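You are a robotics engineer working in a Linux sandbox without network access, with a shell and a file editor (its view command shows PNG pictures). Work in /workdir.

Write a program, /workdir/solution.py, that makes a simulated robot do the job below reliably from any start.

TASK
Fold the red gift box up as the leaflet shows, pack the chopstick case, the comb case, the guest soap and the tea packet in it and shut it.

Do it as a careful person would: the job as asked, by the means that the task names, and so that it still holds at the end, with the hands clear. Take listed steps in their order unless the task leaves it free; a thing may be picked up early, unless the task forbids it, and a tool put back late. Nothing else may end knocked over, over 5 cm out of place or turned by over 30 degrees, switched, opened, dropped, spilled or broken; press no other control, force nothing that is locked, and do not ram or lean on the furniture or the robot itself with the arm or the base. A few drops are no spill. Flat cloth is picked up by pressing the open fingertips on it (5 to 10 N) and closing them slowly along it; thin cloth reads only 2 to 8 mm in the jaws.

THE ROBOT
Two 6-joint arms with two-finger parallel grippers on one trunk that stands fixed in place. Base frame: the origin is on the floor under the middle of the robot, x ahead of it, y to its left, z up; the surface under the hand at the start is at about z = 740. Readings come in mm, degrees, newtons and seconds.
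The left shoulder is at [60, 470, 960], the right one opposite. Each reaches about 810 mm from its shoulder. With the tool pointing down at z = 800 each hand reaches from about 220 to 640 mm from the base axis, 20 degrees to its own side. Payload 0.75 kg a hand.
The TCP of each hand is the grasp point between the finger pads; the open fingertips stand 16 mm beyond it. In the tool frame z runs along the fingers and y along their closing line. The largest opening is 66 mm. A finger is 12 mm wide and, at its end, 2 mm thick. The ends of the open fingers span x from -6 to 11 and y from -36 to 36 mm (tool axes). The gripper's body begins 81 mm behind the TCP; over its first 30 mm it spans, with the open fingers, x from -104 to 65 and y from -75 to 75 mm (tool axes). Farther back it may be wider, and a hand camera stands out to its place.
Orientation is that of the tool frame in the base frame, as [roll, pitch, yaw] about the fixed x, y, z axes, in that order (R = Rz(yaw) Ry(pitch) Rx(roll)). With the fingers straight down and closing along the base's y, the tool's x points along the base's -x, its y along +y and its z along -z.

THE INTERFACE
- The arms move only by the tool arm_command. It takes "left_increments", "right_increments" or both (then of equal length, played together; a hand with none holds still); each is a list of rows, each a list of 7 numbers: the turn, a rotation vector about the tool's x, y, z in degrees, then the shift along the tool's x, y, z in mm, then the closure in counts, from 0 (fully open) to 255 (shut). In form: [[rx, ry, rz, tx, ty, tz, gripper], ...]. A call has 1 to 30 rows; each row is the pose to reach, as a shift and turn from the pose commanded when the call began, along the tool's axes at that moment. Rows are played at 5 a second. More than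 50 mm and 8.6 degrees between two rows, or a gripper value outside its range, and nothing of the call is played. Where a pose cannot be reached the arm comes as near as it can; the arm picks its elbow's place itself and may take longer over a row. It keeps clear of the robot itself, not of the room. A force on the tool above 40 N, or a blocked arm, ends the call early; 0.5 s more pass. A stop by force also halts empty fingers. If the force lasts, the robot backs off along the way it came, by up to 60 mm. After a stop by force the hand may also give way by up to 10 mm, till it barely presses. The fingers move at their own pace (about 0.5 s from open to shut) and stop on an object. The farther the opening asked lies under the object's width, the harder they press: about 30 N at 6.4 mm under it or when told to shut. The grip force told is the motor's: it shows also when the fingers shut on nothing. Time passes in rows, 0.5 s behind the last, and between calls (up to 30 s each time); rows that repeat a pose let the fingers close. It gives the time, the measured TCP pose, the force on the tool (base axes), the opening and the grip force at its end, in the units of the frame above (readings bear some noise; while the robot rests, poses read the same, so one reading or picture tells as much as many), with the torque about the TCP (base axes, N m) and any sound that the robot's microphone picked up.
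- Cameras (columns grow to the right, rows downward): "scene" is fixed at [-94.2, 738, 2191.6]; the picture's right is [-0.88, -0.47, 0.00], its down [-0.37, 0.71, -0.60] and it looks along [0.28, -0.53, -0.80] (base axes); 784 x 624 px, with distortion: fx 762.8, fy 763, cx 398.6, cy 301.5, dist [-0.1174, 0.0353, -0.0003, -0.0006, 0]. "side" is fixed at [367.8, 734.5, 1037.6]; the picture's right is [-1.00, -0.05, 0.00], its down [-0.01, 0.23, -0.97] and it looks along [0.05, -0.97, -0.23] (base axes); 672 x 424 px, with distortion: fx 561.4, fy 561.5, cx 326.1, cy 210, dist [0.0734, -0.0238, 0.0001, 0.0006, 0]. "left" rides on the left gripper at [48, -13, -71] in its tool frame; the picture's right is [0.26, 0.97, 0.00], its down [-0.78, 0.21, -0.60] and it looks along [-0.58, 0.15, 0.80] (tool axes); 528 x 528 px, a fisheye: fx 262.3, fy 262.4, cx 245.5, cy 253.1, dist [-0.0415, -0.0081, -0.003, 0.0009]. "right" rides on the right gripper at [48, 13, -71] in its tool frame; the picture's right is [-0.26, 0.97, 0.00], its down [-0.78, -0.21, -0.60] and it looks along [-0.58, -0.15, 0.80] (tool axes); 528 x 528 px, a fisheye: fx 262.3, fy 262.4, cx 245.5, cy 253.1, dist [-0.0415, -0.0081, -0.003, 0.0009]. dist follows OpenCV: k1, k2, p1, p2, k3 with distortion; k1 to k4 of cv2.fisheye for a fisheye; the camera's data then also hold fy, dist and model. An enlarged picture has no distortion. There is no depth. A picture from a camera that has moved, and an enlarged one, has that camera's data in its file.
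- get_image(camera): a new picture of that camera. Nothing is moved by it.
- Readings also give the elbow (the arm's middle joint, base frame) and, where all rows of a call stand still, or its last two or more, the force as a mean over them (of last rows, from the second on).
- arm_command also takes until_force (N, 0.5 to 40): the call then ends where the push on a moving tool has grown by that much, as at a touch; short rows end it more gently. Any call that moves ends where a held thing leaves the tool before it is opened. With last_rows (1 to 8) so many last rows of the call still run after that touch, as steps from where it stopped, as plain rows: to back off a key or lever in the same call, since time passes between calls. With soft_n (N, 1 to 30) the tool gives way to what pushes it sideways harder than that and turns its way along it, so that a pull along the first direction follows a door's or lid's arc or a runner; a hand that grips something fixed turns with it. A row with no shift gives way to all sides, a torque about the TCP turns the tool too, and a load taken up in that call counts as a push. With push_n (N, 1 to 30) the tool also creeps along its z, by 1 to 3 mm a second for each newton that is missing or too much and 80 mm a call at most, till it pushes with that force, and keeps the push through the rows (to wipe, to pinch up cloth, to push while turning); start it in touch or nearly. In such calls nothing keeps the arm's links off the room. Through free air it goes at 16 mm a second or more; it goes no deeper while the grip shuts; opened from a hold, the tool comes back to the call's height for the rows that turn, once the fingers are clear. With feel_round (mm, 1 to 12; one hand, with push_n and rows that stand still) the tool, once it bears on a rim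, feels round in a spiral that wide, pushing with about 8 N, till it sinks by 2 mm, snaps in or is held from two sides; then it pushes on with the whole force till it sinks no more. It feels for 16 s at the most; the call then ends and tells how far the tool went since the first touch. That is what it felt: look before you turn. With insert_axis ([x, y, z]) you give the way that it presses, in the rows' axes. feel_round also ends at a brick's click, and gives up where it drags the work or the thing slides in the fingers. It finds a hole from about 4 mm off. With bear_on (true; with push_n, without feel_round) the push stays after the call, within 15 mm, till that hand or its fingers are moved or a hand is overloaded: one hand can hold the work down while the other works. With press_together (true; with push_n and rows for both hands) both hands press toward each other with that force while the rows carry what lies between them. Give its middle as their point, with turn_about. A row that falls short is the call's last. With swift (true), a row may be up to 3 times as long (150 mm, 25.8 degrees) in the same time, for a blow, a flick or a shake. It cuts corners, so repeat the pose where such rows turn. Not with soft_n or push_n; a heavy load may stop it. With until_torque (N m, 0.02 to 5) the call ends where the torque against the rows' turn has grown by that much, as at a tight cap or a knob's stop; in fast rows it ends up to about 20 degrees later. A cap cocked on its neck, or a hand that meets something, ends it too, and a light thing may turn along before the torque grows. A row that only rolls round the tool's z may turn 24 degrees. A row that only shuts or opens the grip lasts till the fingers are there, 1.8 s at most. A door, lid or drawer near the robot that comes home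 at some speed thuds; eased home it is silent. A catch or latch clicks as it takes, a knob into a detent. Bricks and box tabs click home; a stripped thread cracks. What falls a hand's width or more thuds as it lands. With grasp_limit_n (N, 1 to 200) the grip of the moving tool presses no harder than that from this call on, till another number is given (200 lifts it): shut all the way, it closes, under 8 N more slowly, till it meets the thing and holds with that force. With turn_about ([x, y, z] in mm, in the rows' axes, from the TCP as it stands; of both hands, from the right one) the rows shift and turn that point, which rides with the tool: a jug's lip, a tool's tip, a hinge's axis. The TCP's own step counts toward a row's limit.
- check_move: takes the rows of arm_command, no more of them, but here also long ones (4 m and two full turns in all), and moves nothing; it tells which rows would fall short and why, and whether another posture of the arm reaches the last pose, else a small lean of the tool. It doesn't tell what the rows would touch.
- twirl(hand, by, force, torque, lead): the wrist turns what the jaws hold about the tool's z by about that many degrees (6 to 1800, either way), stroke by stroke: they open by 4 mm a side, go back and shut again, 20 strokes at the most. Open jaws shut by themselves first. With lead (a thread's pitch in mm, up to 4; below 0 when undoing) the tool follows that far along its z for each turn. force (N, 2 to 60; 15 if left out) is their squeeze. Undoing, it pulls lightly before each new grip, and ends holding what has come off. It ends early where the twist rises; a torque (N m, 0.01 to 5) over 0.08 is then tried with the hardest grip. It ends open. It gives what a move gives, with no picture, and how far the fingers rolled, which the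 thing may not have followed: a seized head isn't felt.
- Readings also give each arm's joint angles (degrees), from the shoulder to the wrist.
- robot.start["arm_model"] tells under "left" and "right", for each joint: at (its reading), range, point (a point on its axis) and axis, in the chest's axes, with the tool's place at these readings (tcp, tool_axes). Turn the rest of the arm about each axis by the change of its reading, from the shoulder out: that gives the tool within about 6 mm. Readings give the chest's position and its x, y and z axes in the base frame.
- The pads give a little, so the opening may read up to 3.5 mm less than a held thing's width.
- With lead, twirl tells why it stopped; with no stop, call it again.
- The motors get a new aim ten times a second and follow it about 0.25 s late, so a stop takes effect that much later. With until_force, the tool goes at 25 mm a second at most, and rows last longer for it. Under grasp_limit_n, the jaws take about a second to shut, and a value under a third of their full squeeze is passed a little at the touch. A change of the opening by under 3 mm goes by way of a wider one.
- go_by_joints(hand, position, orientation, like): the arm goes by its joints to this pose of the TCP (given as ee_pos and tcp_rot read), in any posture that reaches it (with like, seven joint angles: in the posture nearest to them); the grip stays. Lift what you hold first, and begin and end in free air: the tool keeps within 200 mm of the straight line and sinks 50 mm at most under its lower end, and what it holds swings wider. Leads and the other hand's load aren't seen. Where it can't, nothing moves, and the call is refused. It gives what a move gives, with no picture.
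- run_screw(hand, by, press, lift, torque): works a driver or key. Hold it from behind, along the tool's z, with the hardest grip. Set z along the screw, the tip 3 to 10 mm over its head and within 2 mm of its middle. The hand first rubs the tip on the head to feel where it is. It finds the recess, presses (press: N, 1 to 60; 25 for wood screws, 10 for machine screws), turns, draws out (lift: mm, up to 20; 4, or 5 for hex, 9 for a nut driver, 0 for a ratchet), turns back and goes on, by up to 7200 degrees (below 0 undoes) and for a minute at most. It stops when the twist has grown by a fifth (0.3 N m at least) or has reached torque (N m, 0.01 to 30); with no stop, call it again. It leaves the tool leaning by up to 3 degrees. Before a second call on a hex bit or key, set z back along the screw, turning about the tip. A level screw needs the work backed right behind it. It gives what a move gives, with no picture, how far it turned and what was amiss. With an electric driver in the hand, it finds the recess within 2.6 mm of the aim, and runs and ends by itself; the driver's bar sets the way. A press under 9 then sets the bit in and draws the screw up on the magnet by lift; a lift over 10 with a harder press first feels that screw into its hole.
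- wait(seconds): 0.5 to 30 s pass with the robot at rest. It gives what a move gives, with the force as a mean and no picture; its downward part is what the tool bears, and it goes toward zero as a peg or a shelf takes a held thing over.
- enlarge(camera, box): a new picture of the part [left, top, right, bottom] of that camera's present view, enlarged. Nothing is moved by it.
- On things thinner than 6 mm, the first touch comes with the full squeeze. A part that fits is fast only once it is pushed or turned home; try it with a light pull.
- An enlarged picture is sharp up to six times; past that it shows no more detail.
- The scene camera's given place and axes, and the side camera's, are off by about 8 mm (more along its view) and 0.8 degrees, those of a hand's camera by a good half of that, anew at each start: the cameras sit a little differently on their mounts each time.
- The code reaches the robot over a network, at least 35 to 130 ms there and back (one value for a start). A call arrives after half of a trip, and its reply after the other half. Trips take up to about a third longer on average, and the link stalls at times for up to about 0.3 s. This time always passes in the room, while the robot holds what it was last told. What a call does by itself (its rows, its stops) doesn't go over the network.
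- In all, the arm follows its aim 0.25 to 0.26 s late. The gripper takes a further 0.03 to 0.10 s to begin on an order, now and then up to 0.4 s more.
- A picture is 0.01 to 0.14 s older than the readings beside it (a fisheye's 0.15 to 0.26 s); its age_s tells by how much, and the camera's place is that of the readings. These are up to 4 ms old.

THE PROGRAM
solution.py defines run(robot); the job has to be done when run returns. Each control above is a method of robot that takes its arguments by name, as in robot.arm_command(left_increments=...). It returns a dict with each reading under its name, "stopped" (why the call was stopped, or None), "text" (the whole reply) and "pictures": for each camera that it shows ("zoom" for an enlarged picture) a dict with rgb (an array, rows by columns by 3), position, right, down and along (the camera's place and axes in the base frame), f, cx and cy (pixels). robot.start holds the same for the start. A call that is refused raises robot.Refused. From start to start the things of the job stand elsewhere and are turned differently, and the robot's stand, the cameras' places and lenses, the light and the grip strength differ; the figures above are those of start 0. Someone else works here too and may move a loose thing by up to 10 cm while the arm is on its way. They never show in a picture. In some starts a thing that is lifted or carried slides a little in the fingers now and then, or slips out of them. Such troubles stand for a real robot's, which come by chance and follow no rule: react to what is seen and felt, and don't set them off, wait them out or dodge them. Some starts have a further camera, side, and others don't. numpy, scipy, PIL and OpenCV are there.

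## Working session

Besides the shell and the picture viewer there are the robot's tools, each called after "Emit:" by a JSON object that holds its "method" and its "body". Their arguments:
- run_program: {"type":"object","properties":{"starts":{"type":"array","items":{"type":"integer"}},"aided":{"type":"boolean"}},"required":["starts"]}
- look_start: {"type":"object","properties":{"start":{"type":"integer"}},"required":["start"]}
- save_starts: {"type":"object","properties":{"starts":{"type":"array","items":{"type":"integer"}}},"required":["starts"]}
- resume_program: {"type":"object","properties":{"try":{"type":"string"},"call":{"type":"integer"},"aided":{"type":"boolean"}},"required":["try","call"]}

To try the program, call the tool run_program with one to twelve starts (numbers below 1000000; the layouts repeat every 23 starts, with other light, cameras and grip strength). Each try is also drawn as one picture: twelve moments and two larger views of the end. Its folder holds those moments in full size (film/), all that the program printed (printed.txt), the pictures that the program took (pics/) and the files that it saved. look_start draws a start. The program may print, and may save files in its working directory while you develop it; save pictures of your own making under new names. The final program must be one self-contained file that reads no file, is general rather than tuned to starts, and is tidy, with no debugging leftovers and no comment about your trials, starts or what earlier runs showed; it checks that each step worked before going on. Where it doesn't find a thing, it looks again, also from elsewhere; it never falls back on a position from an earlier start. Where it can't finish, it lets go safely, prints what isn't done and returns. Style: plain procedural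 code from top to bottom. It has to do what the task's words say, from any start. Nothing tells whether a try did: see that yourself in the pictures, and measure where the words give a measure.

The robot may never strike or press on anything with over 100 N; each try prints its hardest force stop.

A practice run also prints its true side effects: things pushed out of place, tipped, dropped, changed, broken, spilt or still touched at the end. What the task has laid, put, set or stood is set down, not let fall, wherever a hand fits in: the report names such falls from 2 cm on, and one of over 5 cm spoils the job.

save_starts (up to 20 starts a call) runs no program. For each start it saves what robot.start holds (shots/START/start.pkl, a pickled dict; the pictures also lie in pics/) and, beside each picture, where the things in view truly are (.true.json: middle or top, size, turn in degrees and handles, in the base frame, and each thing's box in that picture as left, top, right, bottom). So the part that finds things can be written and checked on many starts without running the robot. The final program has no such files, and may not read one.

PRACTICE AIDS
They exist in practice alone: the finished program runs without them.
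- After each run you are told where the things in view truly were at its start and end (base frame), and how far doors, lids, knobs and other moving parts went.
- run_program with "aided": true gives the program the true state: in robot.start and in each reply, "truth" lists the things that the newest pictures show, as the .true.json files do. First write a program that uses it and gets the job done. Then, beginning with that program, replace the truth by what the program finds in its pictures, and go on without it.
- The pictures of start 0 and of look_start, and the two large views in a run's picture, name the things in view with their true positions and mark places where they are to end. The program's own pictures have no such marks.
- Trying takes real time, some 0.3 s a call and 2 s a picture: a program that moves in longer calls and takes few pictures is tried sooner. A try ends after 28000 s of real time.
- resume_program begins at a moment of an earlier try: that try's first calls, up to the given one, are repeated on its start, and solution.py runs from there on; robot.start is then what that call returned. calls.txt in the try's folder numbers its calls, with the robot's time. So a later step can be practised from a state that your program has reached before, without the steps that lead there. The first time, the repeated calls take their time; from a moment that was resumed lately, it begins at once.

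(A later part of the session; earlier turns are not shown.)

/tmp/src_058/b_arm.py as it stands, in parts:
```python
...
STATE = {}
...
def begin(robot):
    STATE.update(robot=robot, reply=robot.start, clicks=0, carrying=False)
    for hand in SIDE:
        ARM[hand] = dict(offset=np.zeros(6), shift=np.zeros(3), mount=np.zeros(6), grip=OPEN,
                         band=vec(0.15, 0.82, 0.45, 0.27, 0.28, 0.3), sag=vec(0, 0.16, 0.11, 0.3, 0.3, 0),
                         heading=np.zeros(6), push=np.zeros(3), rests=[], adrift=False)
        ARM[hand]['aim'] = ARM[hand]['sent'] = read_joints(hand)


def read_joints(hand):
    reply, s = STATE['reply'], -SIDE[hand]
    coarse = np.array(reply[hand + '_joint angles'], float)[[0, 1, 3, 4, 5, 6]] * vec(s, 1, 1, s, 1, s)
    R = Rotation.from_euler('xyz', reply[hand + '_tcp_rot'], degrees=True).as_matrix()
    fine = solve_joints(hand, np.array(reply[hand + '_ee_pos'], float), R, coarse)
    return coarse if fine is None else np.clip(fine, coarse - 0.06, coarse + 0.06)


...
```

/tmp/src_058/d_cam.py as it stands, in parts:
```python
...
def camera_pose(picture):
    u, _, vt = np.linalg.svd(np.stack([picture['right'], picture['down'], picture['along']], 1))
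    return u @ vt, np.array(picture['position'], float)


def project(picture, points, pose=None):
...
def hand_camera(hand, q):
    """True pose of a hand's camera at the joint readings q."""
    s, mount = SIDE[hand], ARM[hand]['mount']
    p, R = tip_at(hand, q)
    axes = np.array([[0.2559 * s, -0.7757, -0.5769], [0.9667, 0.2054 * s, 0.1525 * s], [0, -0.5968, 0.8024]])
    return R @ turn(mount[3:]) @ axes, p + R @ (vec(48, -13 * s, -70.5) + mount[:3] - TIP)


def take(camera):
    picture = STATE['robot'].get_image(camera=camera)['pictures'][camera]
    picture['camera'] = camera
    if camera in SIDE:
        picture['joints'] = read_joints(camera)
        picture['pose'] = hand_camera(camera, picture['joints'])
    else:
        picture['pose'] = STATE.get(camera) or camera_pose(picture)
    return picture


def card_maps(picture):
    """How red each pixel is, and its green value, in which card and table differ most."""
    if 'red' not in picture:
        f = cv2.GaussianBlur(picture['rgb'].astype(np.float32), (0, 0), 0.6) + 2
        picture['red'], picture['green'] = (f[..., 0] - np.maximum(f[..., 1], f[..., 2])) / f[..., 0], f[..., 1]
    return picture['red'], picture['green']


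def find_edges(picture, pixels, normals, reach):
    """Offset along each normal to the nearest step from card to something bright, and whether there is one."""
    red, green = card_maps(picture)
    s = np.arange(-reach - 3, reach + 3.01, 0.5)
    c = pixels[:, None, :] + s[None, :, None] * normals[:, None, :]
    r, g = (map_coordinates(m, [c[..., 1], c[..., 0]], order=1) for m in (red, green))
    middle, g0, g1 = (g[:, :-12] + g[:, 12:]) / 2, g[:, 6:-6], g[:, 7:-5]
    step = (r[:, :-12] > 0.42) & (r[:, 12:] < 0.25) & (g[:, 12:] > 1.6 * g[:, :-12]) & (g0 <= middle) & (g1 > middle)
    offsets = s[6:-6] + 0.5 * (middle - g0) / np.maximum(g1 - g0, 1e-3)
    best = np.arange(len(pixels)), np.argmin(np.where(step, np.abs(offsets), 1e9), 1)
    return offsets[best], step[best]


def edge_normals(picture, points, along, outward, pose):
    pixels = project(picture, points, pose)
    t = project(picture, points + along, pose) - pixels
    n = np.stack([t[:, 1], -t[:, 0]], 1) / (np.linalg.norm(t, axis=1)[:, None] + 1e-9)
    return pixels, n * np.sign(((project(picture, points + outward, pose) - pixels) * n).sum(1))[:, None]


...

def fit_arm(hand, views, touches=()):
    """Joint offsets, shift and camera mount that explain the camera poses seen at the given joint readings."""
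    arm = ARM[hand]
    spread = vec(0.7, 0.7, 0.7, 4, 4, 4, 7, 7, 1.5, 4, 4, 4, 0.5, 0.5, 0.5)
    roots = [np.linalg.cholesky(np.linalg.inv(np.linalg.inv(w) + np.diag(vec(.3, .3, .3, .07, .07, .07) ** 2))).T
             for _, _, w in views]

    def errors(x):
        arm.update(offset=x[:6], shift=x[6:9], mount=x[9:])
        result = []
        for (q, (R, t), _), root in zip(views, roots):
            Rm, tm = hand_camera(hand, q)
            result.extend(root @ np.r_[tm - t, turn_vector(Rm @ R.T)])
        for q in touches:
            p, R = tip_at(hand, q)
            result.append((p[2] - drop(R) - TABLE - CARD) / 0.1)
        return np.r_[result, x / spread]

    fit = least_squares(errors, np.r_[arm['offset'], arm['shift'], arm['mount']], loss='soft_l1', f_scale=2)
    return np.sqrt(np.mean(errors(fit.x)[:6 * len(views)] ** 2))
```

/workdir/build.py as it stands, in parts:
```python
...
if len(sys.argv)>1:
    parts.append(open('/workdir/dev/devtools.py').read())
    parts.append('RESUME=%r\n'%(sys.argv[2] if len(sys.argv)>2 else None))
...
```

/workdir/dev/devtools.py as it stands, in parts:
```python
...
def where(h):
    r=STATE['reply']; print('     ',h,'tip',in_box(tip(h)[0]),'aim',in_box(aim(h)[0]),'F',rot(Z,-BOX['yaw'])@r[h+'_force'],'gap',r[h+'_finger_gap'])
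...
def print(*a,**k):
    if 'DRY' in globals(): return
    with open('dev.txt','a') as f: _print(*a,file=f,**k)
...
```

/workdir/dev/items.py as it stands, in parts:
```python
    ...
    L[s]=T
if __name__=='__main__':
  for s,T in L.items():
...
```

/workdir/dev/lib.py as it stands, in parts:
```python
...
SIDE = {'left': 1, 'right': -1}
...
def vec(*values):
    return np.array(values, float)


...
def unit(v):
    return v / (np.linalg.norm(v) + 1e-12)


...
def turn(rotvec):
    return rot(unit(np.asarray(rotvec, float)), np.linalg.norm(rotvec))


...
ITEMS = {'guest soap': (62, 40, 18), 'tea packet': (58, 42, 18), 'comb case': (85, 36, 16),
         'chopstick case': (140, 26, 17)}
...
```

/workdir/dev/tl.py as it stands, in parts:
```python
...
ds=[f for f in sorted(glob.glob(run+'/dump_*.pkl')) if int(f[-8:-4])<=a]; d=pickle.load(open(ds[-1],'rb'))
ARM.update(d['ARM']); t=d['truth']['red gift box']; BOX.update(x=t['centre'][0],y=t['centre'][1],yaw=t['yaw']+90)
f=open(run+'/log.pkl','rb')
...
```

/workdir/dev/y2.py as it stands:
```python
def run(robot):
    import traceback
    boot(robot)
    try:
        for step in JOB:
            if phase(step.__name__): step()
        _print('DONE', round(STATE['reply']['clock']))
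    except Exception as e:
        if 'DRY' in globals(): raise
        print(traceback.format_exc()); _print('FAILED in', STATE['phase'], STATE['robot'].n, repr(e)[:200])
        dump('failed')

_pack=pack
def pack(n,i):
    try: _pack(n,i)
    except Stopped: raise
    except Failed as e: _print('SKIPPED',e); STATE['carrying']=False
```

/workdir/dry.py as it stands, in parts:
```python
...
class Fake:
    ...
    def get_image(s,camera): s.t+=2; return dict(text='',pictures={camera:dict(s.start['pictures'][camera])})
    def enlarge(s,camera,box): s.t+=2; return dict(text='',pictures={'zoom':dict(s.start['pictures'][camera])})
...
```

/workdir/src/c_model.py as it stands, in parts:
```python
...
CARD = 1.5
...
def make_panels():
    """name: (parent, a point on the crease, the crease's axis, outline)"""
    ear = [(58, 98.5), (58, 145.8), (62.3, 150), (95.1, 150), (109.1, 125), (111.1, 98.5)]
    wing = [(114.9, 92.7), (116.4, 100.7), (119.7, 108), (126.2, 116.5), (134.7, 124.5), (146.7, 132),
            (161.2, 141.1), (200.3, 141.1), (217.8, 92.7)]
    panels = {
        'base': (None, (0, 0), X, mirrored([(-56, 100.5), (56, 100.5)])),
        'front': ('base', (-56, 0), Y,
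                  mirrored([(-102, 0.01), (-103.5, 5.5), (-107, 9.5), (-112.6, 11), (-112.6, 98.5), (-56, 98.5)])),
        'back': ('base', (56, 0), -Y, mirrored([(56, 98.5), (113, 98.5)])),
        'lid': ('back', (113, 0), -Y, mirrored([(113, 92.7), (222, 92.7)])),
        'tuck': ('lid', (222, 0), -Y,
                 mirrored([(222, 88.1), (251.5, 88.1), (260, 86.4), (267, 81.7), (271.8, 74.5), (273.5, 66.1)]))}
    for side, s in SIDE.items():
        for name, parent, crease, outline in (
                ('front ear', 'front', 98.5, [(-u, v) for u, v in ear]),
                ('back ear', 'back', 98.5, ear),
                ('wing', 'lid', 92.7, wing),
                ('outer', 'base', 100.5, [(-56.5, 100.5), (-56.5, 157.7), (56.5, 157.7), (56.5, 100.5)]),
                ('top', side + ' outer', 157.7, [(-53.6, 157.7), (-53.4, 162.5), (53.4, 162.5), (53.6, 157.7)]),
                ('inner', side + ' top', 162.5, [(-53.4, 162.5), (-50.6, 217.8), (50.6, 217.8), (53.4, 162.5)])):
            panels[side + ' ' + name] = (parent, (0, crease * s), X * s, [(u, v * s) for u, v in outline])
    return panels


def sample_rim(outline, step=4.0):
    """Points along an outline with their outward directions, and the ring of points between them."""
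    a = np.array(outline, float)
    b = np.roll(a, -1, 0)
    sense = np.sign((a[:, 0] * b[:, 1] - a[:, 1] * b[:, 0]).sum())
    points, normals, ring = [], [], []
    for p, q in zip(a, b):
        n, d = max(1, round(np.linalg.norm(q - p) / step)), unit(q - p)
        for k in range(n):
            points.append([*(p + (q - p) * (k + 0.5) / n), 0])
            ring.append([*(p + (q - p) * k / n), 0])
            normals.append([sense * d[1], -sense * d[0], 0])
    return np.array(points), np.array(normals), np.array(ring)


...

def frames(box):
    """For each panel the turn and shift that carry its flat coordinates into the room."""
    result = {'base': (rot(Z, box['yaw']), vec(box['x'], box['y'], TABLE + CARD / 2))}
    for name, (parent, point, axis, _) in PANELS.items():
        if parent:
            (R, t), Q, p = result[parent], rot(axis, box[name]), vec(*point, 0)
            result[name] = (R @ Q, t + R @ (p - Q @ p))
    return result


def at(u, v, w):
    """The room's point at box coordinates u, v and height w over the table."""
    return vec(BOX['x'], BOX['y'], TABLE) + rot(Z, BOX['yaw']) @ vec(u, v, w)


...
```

View /workdir/pics/v.png

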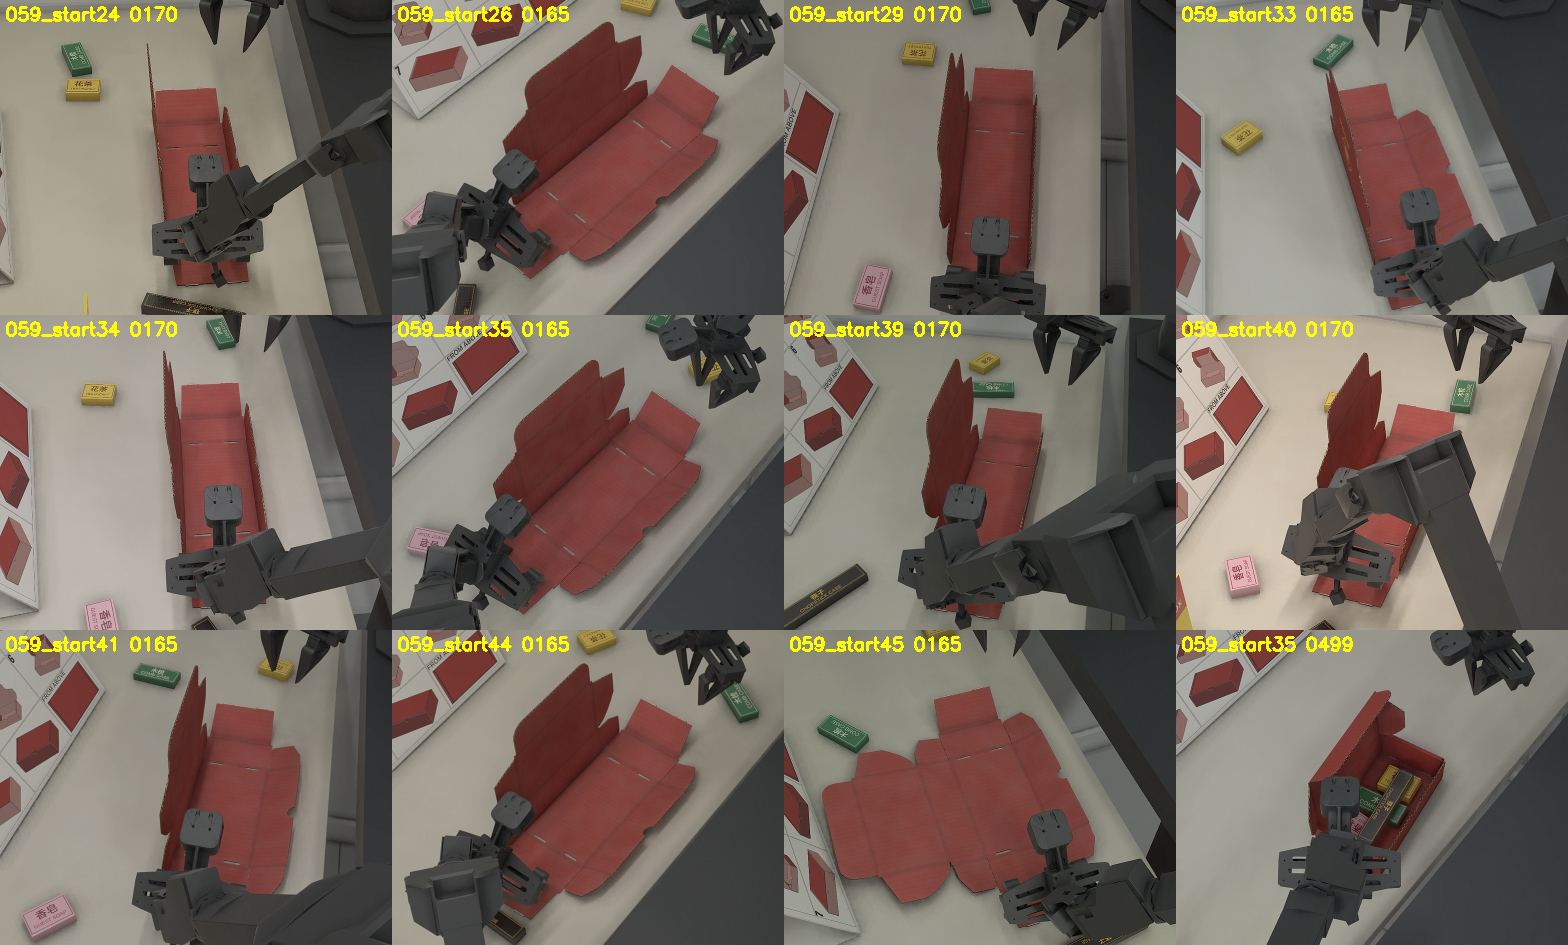

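```bash
cd /workdir; cp -r src /tmp/src_059; python3 - <<'E'
import re
s=open('src/c_model.py').read()
a=s.index('def sample_rim'); b=s.index('def frames')
s=s[:a]+'''def sample_rims(step=4.0):
    """Points along all the panels' outlines: panel number, point, outward direction, and the corner before it."""
    rows = []
    for number, panel in enumerate(PANELS.values()):
        a = np.array(panel[3], float)
        b = np.roll(a, -1, 0)
        sense = np.sign((a[:, 0] * b[:, 1] - a[:, 1] * b[:, 0]).sum())
        for p, q in zip(a, b):
            n, d = max(1, round(np.linalg.norm(q - p) / step)), unit(q - p)
            rows += [(number, [*(p + (q - p) * (k + 0.5) / n), 0], [sense * d[1], -sense * d[0], 0],
                      [*(p + (q - p) * k / n), 0]) for k in range(n)]
    return [np.array(column) for column in zip(*rows)]


def hangs_on(name, crease):
    return name is not None and (name == crease or hangs_on(PANELS[name][0], crease))


PANELS = make_panels()
CREASES = list(PANELS)[1:]
RIM_PANEL, RIM_POINT, RIM_OUT, RIM_CORNER = sample_rims()
RIM_TURNS = np.array([[hangs_on(name, crease) for crease in CREASES] for name in PANELS])[RIM_PANEL]
BOX = dict.fromkeys(['x', 'y', 'yaw', *CREASES], 0.0)


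'''+s[b:]
s=s.replace('''(-53.4, 162.5), (-50.6, 217.8), (50.6, 217.8), (53.4, 162.5)])):''','''(-53.4, 162.5), *inner, *[(-u, v) for u, v in inner[::-1]], (53.4, 162.5)])):''')
s=s.replace('''    panels = {
''','''    inner = [(-50.6, 217.8), (-40.5, 217.8), (-39.5, 219.8), (-19.5, 219.8), (-18.5, 217.8)]
    panels = {
''')
open('src/c_model.py','w').write(s)

s=open('src/d_cam.py').read()
a=s.index('def take(camera)'); b=s.index('def card_maps')
s=s[:a]+'''def take(camera):
    picture = STATE['robot'].get_image(camera=camera)['pictures'][camera]
    return with_pose(picture, camera)


def with_pose(picture, camera):
    """Add the camera's true pose to a picture, as far as it is known."""
    picture['camera'] = camera
    if camera in SIDE:
        picture['joints'] = read_joints(camera)
        picture['pose'] = hand_camera(camera, picture['joints'])
    else:
        picture['pose'] = corrected(camera_pose(picture), STATE['scene error'])
    return picture


def corrected(pose, error):
    return turn(error[3:]) @ pose[0], pose[1] + error[:3]


def zoom(centre, half):
    """An enlarged picture of the scene camera, reaching half mm to each side of a point."""
    scene = with_pose(dict(STATE['robot'].start['pictures']['scene']), 'scene')
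    size = vec(*scene['rgb'].shape[1::-1])
    reach = np.minimum(size * half * scene['f'] / np.linalg.norm(centre - scene['pose'][1]) / size[1], size / 2)
    middle = np.clip(project(scene, centre), reach, size - reach)
    box = np.r_[middle - reach, middle + reach].astype(int).tolist()
    return with_pose(STATE['robot'].enlarge(camera='scene', box=box)['pictures']['zoom'], 'scene')


'''+s[b:]
a=s.index('def edge_normals'); b=s.index('def fit_arm')
s=s[:a]+'''def card_evidence(picture):
    """At half size: 1 where card shows, -1 where something bright shows, 0 where dark things may hide either."""
    if 'evidence' not in picture:
        red, green = card_maps(picture)
        evidence = (red > 0.38).astype(np.float32) - ((red < 0.25) & (green > 0.5 * np.percentile(green, 80)))
        picture['evidence'] = cv2.blur(evidence, (3, 3))[::2, ::2].copy()
    return picture['evidence']


def rim_frames(box):
    R, t = (np.array(column) for column in zip(*frames(box).values()))
    return R[RIM_PANEL], t[RIM_PANEL]


def silhouette(picture, corners, pose, scale):
    """The mask of the box in a picture of that scale."""
    mask = np.zeros(np.ceil(scale * vec(*picture['rgb'].shape[:2])).astype(int), np.uint8)
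    pixels = np.int32(np.clip(project(picture, corners, pose) * scale, -2000, 2000) * 16)
    for ring in np.split(pixels, np.flatnonzero(np.diff(RIM_PANEL)) + 1):
        cv2.fillPoly(mask, [ring], 1, shift=4)
    return mask


def unpack(pictures, x):
    """A state is the box's values followed by six errors for each picture's camera."""
    return dict(zip(BOX, x)), [corrected(p['pose'], e) for p, e in zip(pictures, x[len(BOX):].reshape(-1, 6))]


def covered(pictures, x):
    """The area of card, less that of bright things, that the box covers in this state; mm2 across the views."""
    box, poses = unpack(pictures, x)
    R, t = rim_frames(box)
    corners, total = np.einsum('nij,nj->ni', R, RIM_CORNER) + t, 0
    for picture, pose in zip(pictures, poses):
        mask = silhouette(picture, corners, pose, 0.5)
        pixel = 2 * np.linalg.norm(picture['pose'][1] - at(0, 0, 0)) / picture['f']
        total += pixel ** 2 * cv2.mean(card_evidence(picture), mask)[0] * cv2.countNonZero(mask)
    return total


def search(pictures, x0, spread):
    """Vary the state's uncertain values one by one till the box covers the card best."""
    def score(x):
        return covered(pictures, x) - 40 * np.log1p(((x - x0) / spread) ** 2).sum()

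    x, best = x0, score(x0)
    for size, trials in ((1, (-3, -2, -1, 1, 2, 3)), (0.5, (-1, 1)), (0.25, (-1, 1)), (0.12, (-1, 1))):
        for _ in range(4):
            before = best
            for i in np.flatnonzero(size * spread >= np.where(spread > 3, 1, 99)):
                options = [x + k * size * spread[i] * np.eye(len(x))[i] for k in trials]
                value, option = max(((score(option), option) for option in options), key=lambda pair: pair[0])
                if value > best:
                    x, best = option, value
            if best < before + 30:
                break
    return x


def edge_equations(picture, box, pose, reach):
    """How far the box's silhouette lies from the card's edges, and how that changes with the box and the camera."""
    R, t = rim_frames(box)
    points, outward, corners = (np.einsum('nij,nj->ni', R, a) for a in (RIM_POINT, RIM_OUT, RIM_CORNER))
    points, face = points + t, R[:, :, 2]
    pixels = project(picture, points, pose)
    slope = np.stack([project(picture, points + e, pose) - pixels for e in np.eye(3)], 2)
    along = np.einsum('nij,nj->ni', slope, np.cross(face, outward))
    normals = np.stack([along[:, 1], -along[:, 0]], 1) / (np.linalg.norm(along, axis=1)[:, None] + 1e-9)
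    normals *= np.sign(np.einsum('ni,nij,nj->n', normals, slope, outward))[:, None]
    g = np.einsum('ni,nij->nj', normals, slope)
    pixels = pixels + CARD / 2 * np.abs((g * face).sum(1))[:, None] * normals
    mask, beyond = silhouette(picture, corners + t, pose, 1), pixels + 3.5 * normals
    free = np.flatnonzero(map_coordinates(mask, beyond.T[::-1], order=0, cval=1) == 0)
    offsets, found = find_edges(picture, pixels[free], normals[free], reach)
    use = free[found]
    g, points, placed = g[use], points[use], frames(box)

    def turning(axis, point):
        return np.radians(np.cross(points - point, g) @ axis)

    creases = np.stack([turning(placed[n][0] @ PANELS[n][2], placed[n][0] @ vec(*PANELS[n][1], 0) + placed[n][1])
                        for n in CREASES], 1) * RIM_TURNS[use]
    return (offsets[found], np.c_[g[:, :2], turning(Z, placed['base'][1]), creases],
            -np.c_[g, turning(np.eye(3), pose[1])])


def match(pictures, box_spread, camera_spreads):
    """Fit the box and the cameras to the pictures: the state, its covariance, and how many edge points agree."""
    x0 = np.r_[list(BOX.values()), np.zeros(6 * len(pictures))]
    spread = np.concatenate([[box_spread.get(name, 1e-3) for name in BOX], *camera_spreads])
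    x = search(pictures, x0, spread)
    for reach in (14, 10, 7, 5, 4, 3, 3):
        (box, poses), rows = unpack(pictures, x), []
        for k, (picture, pose) in enumerate(zip(pictures, poses)):
            d, by_box, by_camera = edge_equations(picture, box, pose, reach)
            rows.append(np.c_[d, by_box, np.kron(np.eye(len(pictures))[k], by_camera)])
        rows, dx = np.vstack(rows), np.zeros(len(x))
        d, J = rows[:, 0], rows[:, 1:]
        for width in 0.15 * reach * vec(3, 2, 1, 1, 1):
            w = 1 / (1 + ((d - J @ dx) / width) ** 2) / (width + 0.3) ** 2
            prior = 1 / (spread ** 2 + (x + dx - x0) ** 2 / 4)
            weight = J.T @ (J * w[:, None]) + np.diag(prior)
            dx = np.linalg.solve(weight, J.T @ (w * d) - prior * (x - x0))
        x = x + dx
    return x, np.linalg.inv(weight), int((np.abs(d - J @ dx) < 1).sum())


'''+s[b:]
open('src/d_cam.py','w').write(s)
s=open('src/b_arm.py').read()
s=s.replace("clicks=0, carrying=False)","clicks=0, carrying=False)\n    STATE['scene error'] = np.zeros(6)")
open('src/b_arm.py','w').write(s)
E
python3 build.py dev/y2.py
cat > dev/p1.py <<'E'
import sys,glob,pickle,time,cv2,numpy as np
sys.path.insert(0,'/workdir/dev'); import lib; from lib import *
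np.set_printoptions(precision=1,suppress=True,linewidth=200)
def load(f):
    d=pickle.load(open(f,'rb'))
    for p in d['pics']: p['rgb']=cv2.imdecode(p['rgb'],1)
    return d
def tbox(d):
    b=d['truth']['red gift box']; return dict(x=b['centre'][0],y=b['centre'][1],yaw=b['yaw']+90)
def overlay(p,box,pose):
    im=np.ascontiguousarray((255*(p['rgb']/255.)**0.7).astype(np.uint8)[:,:,::-1]); R,t=rim_frames(box)
    px=np.int32(np.clip(project(p,np.einsum('nij,nj->ni',R,RIM_CORNER)+t,pose),-2000,2000)*16)
    for ring in np.split(px,np.flatnonzero(np.diff(RIM_PANEL))+1): cv2.polylines(im,[ring],True,(255,255,0),1,cv2.LINE_AA,4)
    return im
if __name__=='__main__':
  rng=np.random.default_rng(0)
  for r in sys.argv[1:]:
    fs=sorted(glob.glob('/workdir/runs/%s/dump_*.pkl'%r)); d=load(fs[0]); BOX.update(dict.fromkeys(BOX,0.),**tbox(d))
    z=d['pics'][0]; t0=time.process_time()
    x,C,n=match([z],{},[vec(10,10,10,.8,.8,.8)]); err=x[len(BOX):]; print(r,'scene',err,np.sqrt(np.diag(C))[len(BOX):],n,'%.2fs'%(time.process_time()-t0))
    for f in fs[1:]:
        d=load(f)
        if d['label']!='look': continue
        z=d['pics'][0]; z['pose']=corrected(z['pose'],err); T=tbox(d)
        BOX.update({k:v for k,v in d['BOX'].items() if k in BOX}); BOX.update(x=T['x']+rng.normal()*5,y=T['y']+rng.normal()*5,yaw=T['yaw']+rng.normal()*2)
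        sp=dict.fromkeys(CREASES,3); sp.update(x=8,y=8,yaw=3.5,front=8,back=8); t0=time.process_time()
        x,C,n=match([z],sp,[np.full(6,1e-3)]); b=dict(zip(BOX,x)); sd=dict(zip(BOX,np.sqrt(np.diag(C))))
        print('  %d %-16s n%3d'%(d['n'],d['mark'],n),vec(*[b[k]-T[k] for k in T]),' '.join('%s %.0f/%.0f'%(k.replace('left ','L').replace('right ','R'),b[k],d['truth'][k]['now']) for k in CREASES if k in d['truth'] and d['truth'][k]['n']>=d['n']-1 and abs(b[k]-d['truth'][k]['now'])>2.5),'%.2fs'%(time.process_time()-t0))
E
python3 dev/p1.py 059_start35 059_start33
```

```text
059_start35 scene [-2.7  6.4 -1.8 -0.3  0.1 -1. ] [1.2 1.  1.  0.  0.1 0. ] 362 0.16s
  87 crease           n361 [-0.1 -0.9  0.5]  0.12s
  153 raise_back       n205 [ 0.3 -1.1 -0.1] Rtop 48/39 Rinner 1/10 0.12s
  165 raise_front      n228 [-0.4 -0.9  0.4] Rtop 48/38 Rinner 0/9 0.21s
  178 fold_left_ears   n366 [-0.1 -1.1  0.6] Rtop 48/38 Rinner 0/9 0.15s
  189 fold_left_ears   n302 [-0.2 -1.1  0.5] front 70/84 Rtop 47/38 Rinner 1/9 0.09s
  203 fold_left_ears   n314 [ 0.1 -0.8  0.4] front 70/84 Rtop 47/38 Rinner 0/9 0.08s
  218 bend_left_flap   n300 [ 0.  -0.6  0.4] front 70/84 Rtop 47/38 Rinner 1/9 0.10s
  243 bend_left_flap   n296 [ 0.3 -0.5  0.4] front 69/84 Linner -2/9 Rtop 47/38 Rinner 0/9 0.09s
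  285 fold_right_ears  n327 [-0.5 -1.4  0.1] front 69/84 Rinner 0/9 0.10s
  295 fold_right_ears  n307 [-0.2 -1.  -0.3] front 78/84 Rinner 0/9 0.08s
  306 bend_right_flap  n307 [ 0.  -1.3  0.1] front 69/84 Rinner -0/9 0.09s
  346 bring_near       n290 [-0.6 -1.1  0.5] Rfront ear 83/90 Rback ear 84/90 0.08s
  355 bring_near       n438 [-0.  -0.7  0.3] Rfront ear 80/90 Rback ear 80/90 0.08s
  376 pack_all         n320 [ 0.7 -0.8 -0. ] Rfront ear 80/90 0.10s
  397 pack_all         n319 [ 0.8 -0.8 -0.1] Rfront ear 80/90 0.10s
  418 pack_all         n319 [ 0.8 -0.8 -0.1] Lfront ear 87/90 Rfront ear 80/90 0.09s
  440 pack_all         n336 [ 0.8 -0.7 -0.1] Rfront ear 80/90 0.09s
  449 fold_tuck        n301 [-0.1 -0.8 -0.1] Rfront ear 87/90 Rback ear 83/90 0.11s
  462 fold_wings       n311 [ 0.2 -1.2  0.4] Rfront ear 87/90 Rback ear 83/90 0.11s
  472 fold_wings       n269 [ 0.3 -1.4  0.1] Lwing 88/31 Rfront ear 87/90 Rback ear 82/90 0.12s
  484 fold_wings       n344 [-0.2 -0.4  0.5] back 81/89 Lfront ear 83/90 Lwing 88/31 Louter 84/90 Rwing 3/-0 0.09s
  499 close_box        n310 [ 0.7 -2.5 -0.2] Lwing 88/30 Louter 79/90 Rwing 85/89 0.09s
  535 close_box        n262 [ 1.1 -3.5  0.4] Lwing 88/-23 Louter 86/90 Ltop 90/93 Linner 90/86 Rfront ear 86/90 Router 93/90 0.09s
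059_start33 scene [10.8  7.3  8.4 -1.1  0.4 -0.7] [0.9 0.6 0.8 0.  0.  0. ] 395 0.14s
  87 crease           n370 [ 0.  -0.8 -0.8]  0.12s
  153 raise_back       n228 [ 0.7 -1.  -0.4] Lback ear -3/0 Rtop 45/33 Rinner -1/10 0.12s
  165 raise_front      n382 [-0.  -1.  -0.6] Lwing -3/0 Rwing 6/1 Rtop 46/32 Rinner -1/10 0.13s
  178 fold_left_ears   n316 [ 0.8 -0.9 -0.2] Rtop 46/32 Rinner -1/10 0.11s
  189 fold_left_ears   n364 [ 0.1 -0.7 -0.1] back 79/84 Lwing -4/0 Rwing 7/1 Rtop 47/32 Rinner 0/10 0.10s
  203 fold_left_ears   n372 [ 0.1 -0.3 -0.1] back 79/85 Lwing -4/1 Rwing 8/1 Rtop 47/32 Rinner -0/10 0.10s
  218 bend_left_flap   n314 [ 0.7 -0.8 -0.1] Rtop 47/32 Rinner 0/10 0.12s
  243 bend_left_flap   n283 [ 0.2 -0.7 -0.1] Linner -3/10 Rtop 47/32 Rinner 0/10 0.07s
  288 fold_right_ears  n232 [ 1.8 -1.4  0.1] Rinner 1/9 0.10s
  298 fold_right_ears  n144 [ 1.8 -1.  -0.5] back 88/85 Lback ear 84/90 Rinner -2/9 0.10s
  309 bend_right_flap  n173 [ 1.6 -0.8 -0.7] Lback ear 83/90 Rinner -3/9 0.12s
  349 bring_near       n216 [ 1.8 -1.  -0.6] Lfront ear 82/90 Rback ear 79/90 0.14s
  358 bring_near       n394 [ 0.6 -0.8 -1. ] Lwing -4/1 Rfront ear 77/90 Rback ear 81/90 Rwing 4/0 0.14s
  366 pack_all         n403 [ 0.6 -0.7 -0.9] Lfront ear 82/90 Rfront ear 77/90 0.13s
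  388 pack_all         n401 [ 0.7 -0.6 -0.9] Lfront ear 82/90 Rfront ear 77/90 0.10s
  412 pack_all         n407 [ 1.3 -0.4 -0.8] Lfront ear 82/90 Rfront ear 77/90 0.11s
  420 pack_all         n400 [ 1.3 -0.4 -0.8] Lfront ear 82/90 Rfront ear 77/90 0.15s
  429 fold_tuck        n375 [ 1.3 -0.5 -0.3] Lfront ear 82/90 Rback ear 80/90 0.16s
  440 fold_wings       n324 [ 0.4 -0.7 -0.1]  0.14s
  450 fold_wings       n334 [ 1.2 -0.6  0.1]  0.17s
  462 fold_wings       n317 [ 0.7 -0.8 -0.9] back 80/85 Lfront ear 82/90 Rfront ear 77/90 0.17s
  477 close_box        n401 [ 1.   0.  -0.2] Lfront ear 81/90 Louter 85/90 Rfront ear 76/90 Rwing 87/30 0.16s
```

```bash
cd /workdir; cat > dev/p2.py <<'E'
from p1 import *
def top(p,pose,z=757,step=2.):
    xs=np.arange(760,180,-step); ys=np.arange(480,-620,-step)
    P=np.stack([*np.meshgrid(xs,ys,indexing='ij'),np.full((len(xs),len(ys)),z)],-1)
    px=project(p,P,pose).astype(np.float32)
    return cv2.remap(p['rgb'],px[...,0],px[...,1],cv2.INTER_LINEAR)
if __name__=='__main__':
    rows=[]
    for r in sys.argv[1:]:
        d=load(sorted(glob.glob('/workdir/runs/%s/dump_*.pkl'%r))[0])
        rows.append(np.hstack([top(p,p['pose']) for p in d['pics'][1:]]))
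    cv2.imwrite('/workdir/pics/v.png',(255*(np.vstack(rows)/255.)**0.8).astype(np.uint8)[:,:,::-1])
E
cd dev; python3 p2.py 059_start24 059_start39 059_start40 059_start44
```

```text
(no output)
```

View /workdir/pics/v.png

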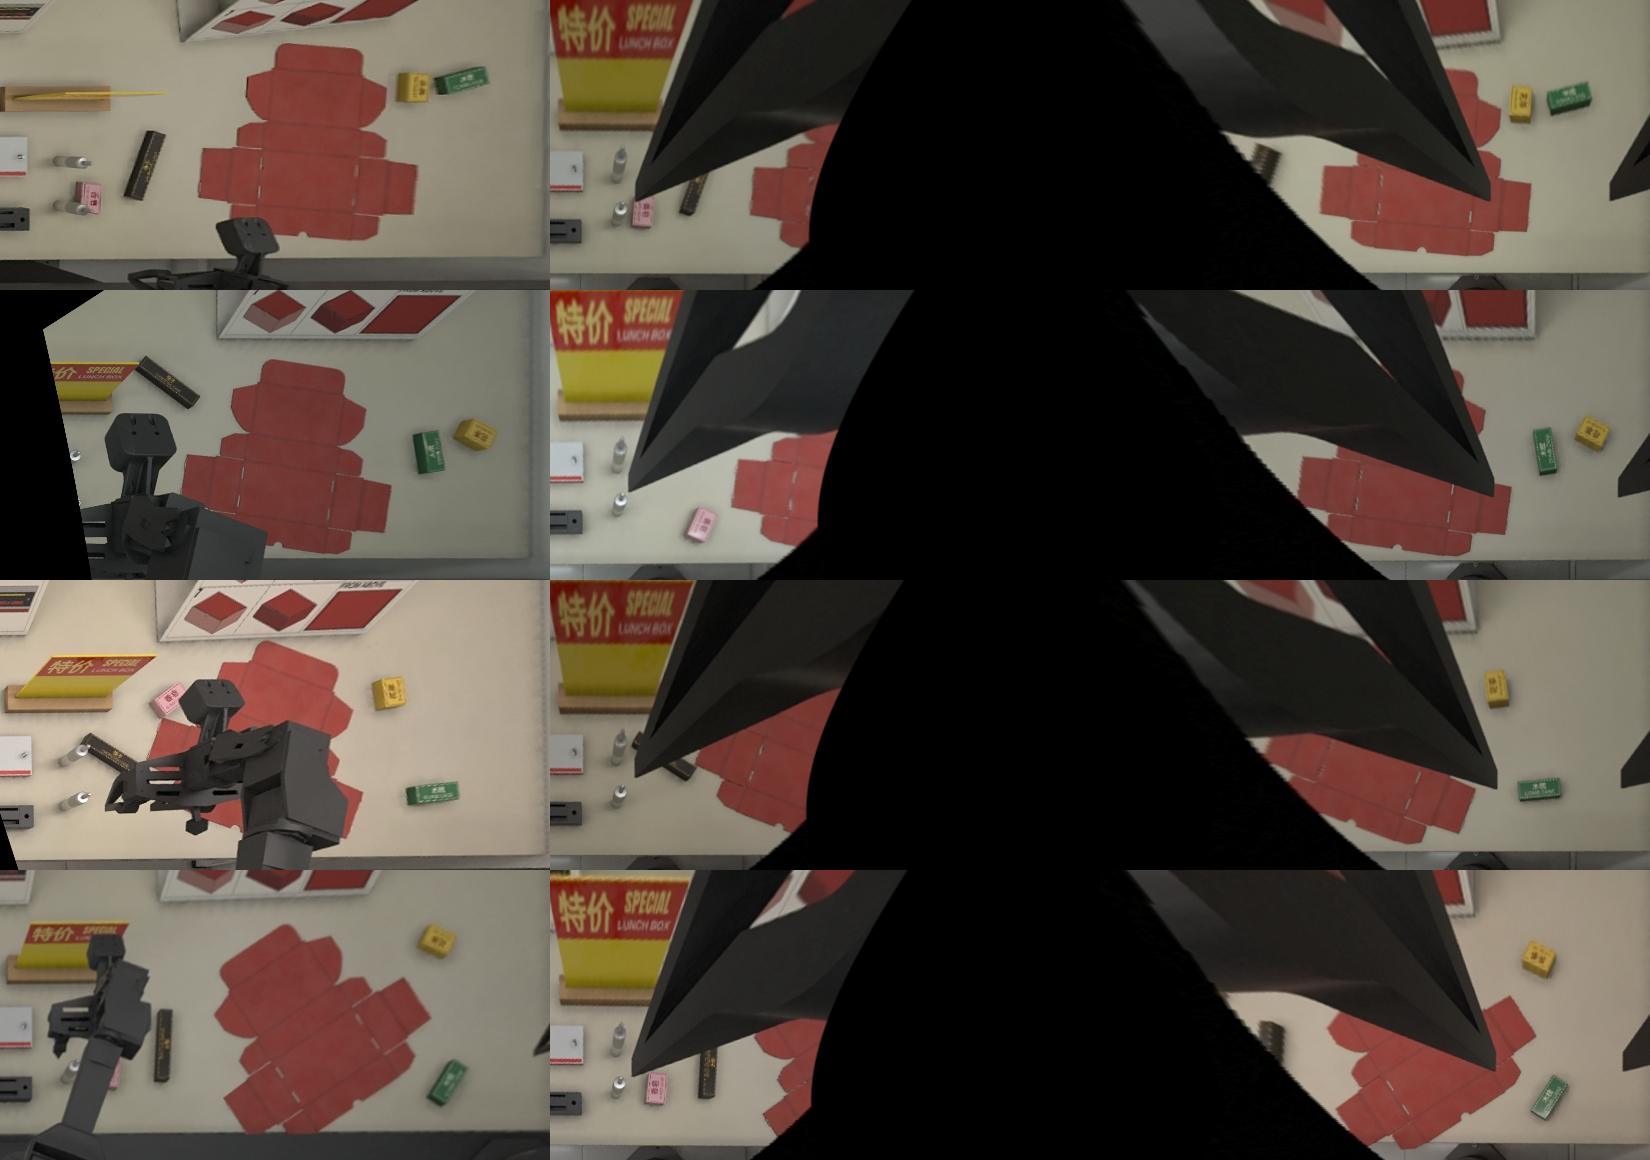

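```bash
cd /workdir/dev; cat > p3.py <<'E'
from p1 import *
import json
tiles=[];S={n:[] for n in ITEMS}
for s in range(23):
    st=pickle.load(open(f'/workdir/shots/{s}/start.pkl','rb')); row=[]
    for n in ITEMS:
        best=None
        for cam in ('scene','left','right'):
            T={t['name']:t for t in json.load(open(f'/workdir/shots/{s}/pics/000_{cam}.true.json'))['things']}
            if n not in T: continue
            im=st['pictures'][cam]['rgb'].astype(np.float32); l,t,r,b=[int(v) for v in T[n]['box']]
            sub=im[max(t-12,0):b+12,max(l-12,0):r+12]; g=sub.reshape(-1,3); tab=np.median(g[g[:,1]>np.percentile(g[:,1],55)],0)
            if cam=='scene' or n=='chopstick case': row.append((n,cam,cv2.resize((sub/tab*170).clip(0,255).astype(np.uint8),(70,70))))
    tiles+= [r[2] for r in row]
W=24; tiles+=[tiles[0]*0]*(-len(tiles)%W)
cv2.imwrite('/workdir/pics/v.png',np.vstack([np.hstack(tiles[i:i+W]) for i in range(0,len(tiles),W)])[:,:,::-1])
E
python3 p3.py; python3 -c "
import json
for t in json.load(open('/workdir/shots/3/pics/000_scene.true.json'))['things']: print(t['name'],t.get('centre'),t.get('size'))"
```

```text
red gift box [354.0, -122.0, 741.0] [201.0, 112.0, 2.0]
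chopstick case [342.0, 250.0, 748.0] [140.0, 26.0, 17.0]
red gift box inside None [162.0, 86.0]
comb case [422.0, -419.0, 748.0] [85.0, 36.0, 16.0]
guest soap [521.0, 156.0, 749.0] [62.0, 40.0, 18.0]
tea packet [587.0, -398.0, 749.0] [58.0, 42.0, 18.0]
red gift box left back ear [366.0, 26.0, 741.0] None
red gift box left wall top [275.0, 18.0, 741.0] None
red gift box left inner wall [260.0, 45.0, 741.0] None
red gift box left outer wall [290.0, -9.0, 741.0] None
red gift box left lid wing [446.0, 61.0, 741.0] None
red gift box back wall [428.0, -80.0, 741.0] None
red gift box left front ear [221.0, -55.0, 741.0] None
red gift box lid [500.0, -39.0, 741.0] None
red gift box right front ear [342.0, -269.0, 741.0] None
red gift box right outer wall [417.0, -235.0, 741.0] NoneTraceback (most recent call last):
  File "/workdir/dev/p3.py", line 11, in <module>
    im=st['pictures'][cam]['rgb'].astype(np.float32); l,t,r,b=[int(v) for v in T[n]['box']]
                                                                               ~~~~^^^^^^^
KeyError: 'box'
```

View /workdir/pics/v.png

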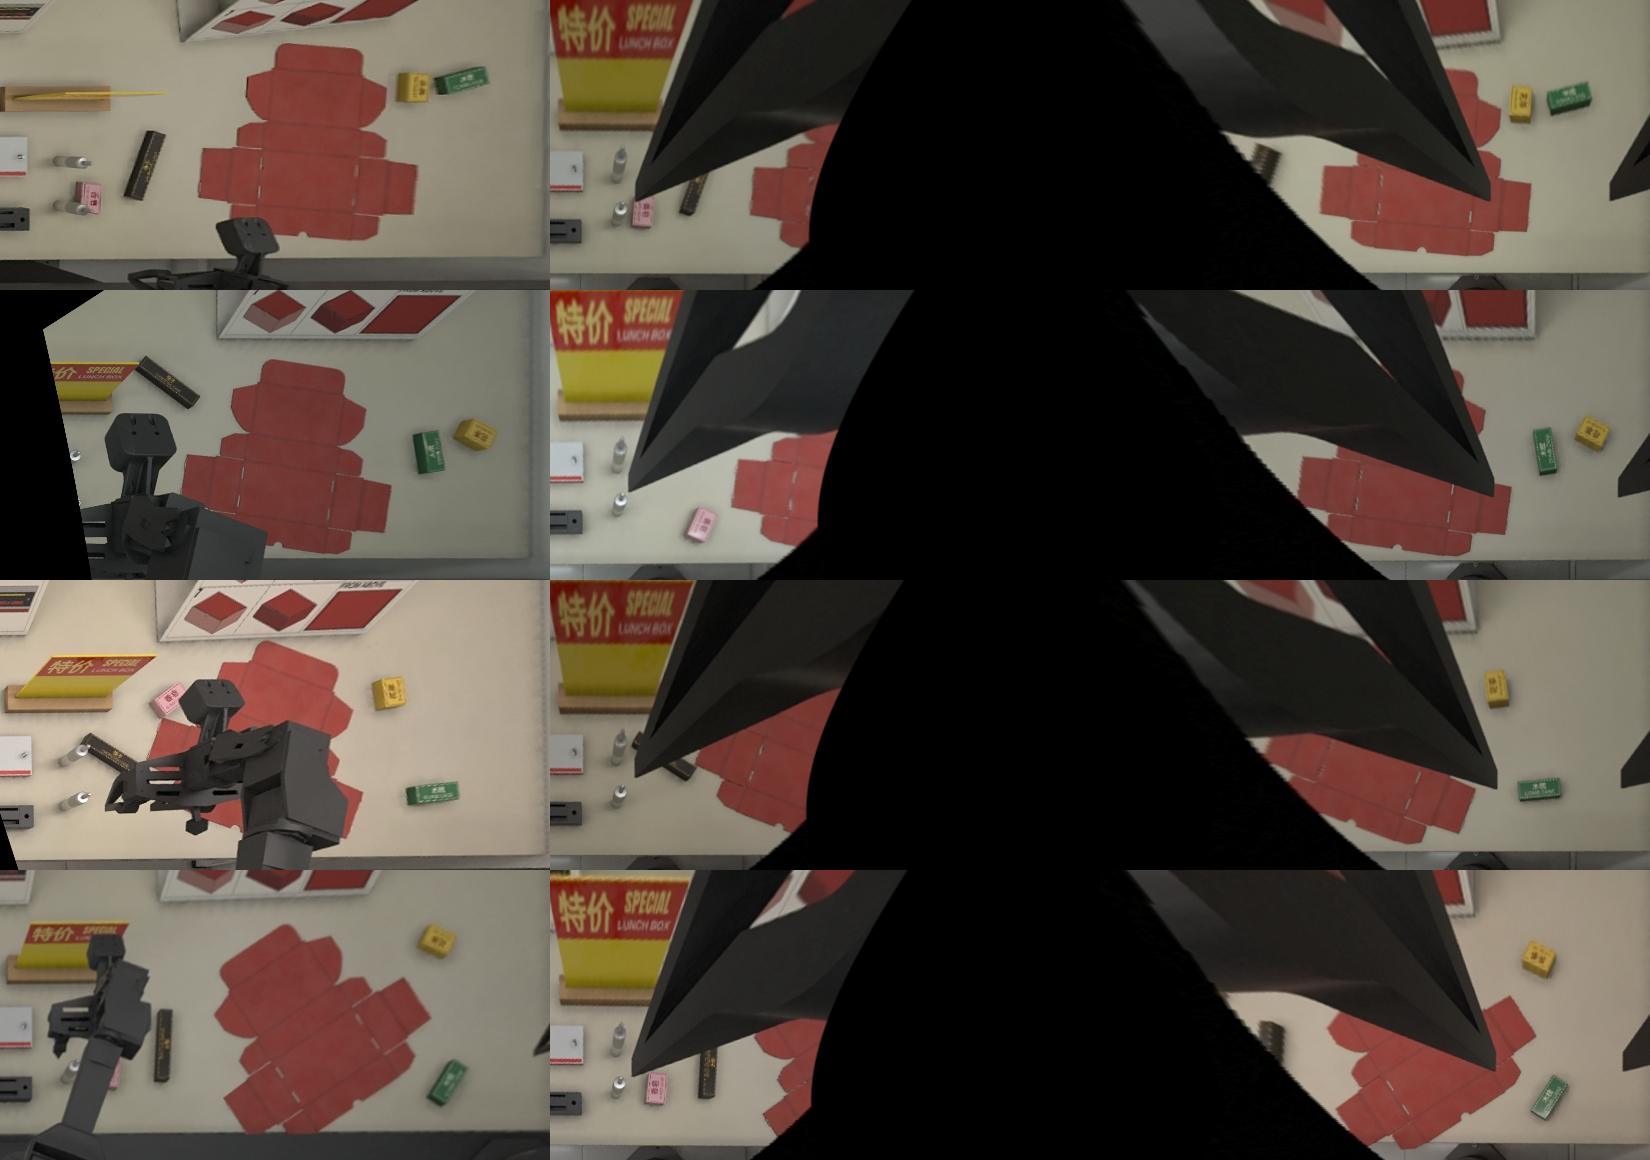

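```bash
cd /workdir/dev; python3 -c "
import json
print(json.load(open('/workdir/shots/3/pics/000_scene.true.json'))['things'][1])"; K=$(python3 -c "
import json
t=json.load(open('/workdir/shots/3/pics/000_scene.true.json'))['things'][1]
print([k for k,v in t.items() if isinstance(v,list) and len(v)==4][0])"); sed -i "s/T\[n\]\['box'\]/T[n]['$K']/" p3.py; python3 p3.py && echo ok
```

```text
{'name': 'chopstick case', 'centre': [342.0, 250.0, 748.0], 'size': [140.0, 26.0, 17.0], 'yaw': -51.0, 'tilt': 0, 'foot_top_z': [740.0, 757.0], 'box': [529, 478, 645, 537]}Traceback (most recent call last):
  File "/workdir/dev/p3.py", line 11, in <module>
    im=st['pictures'][cam]['rgb'].astype(np.float32); l,t,r,b=[int(v) for v in T[n]['box']]
                                                                               ~~~~^^^^^^^
KeyError: 'box'
```

```bash
cd /workdir/dev; sed -i "s/if n not in T: continue/if 'box' not in T.get(n,{}): continue/" p3.py; python3 p3.py && echo ok
```

```text
ok
```

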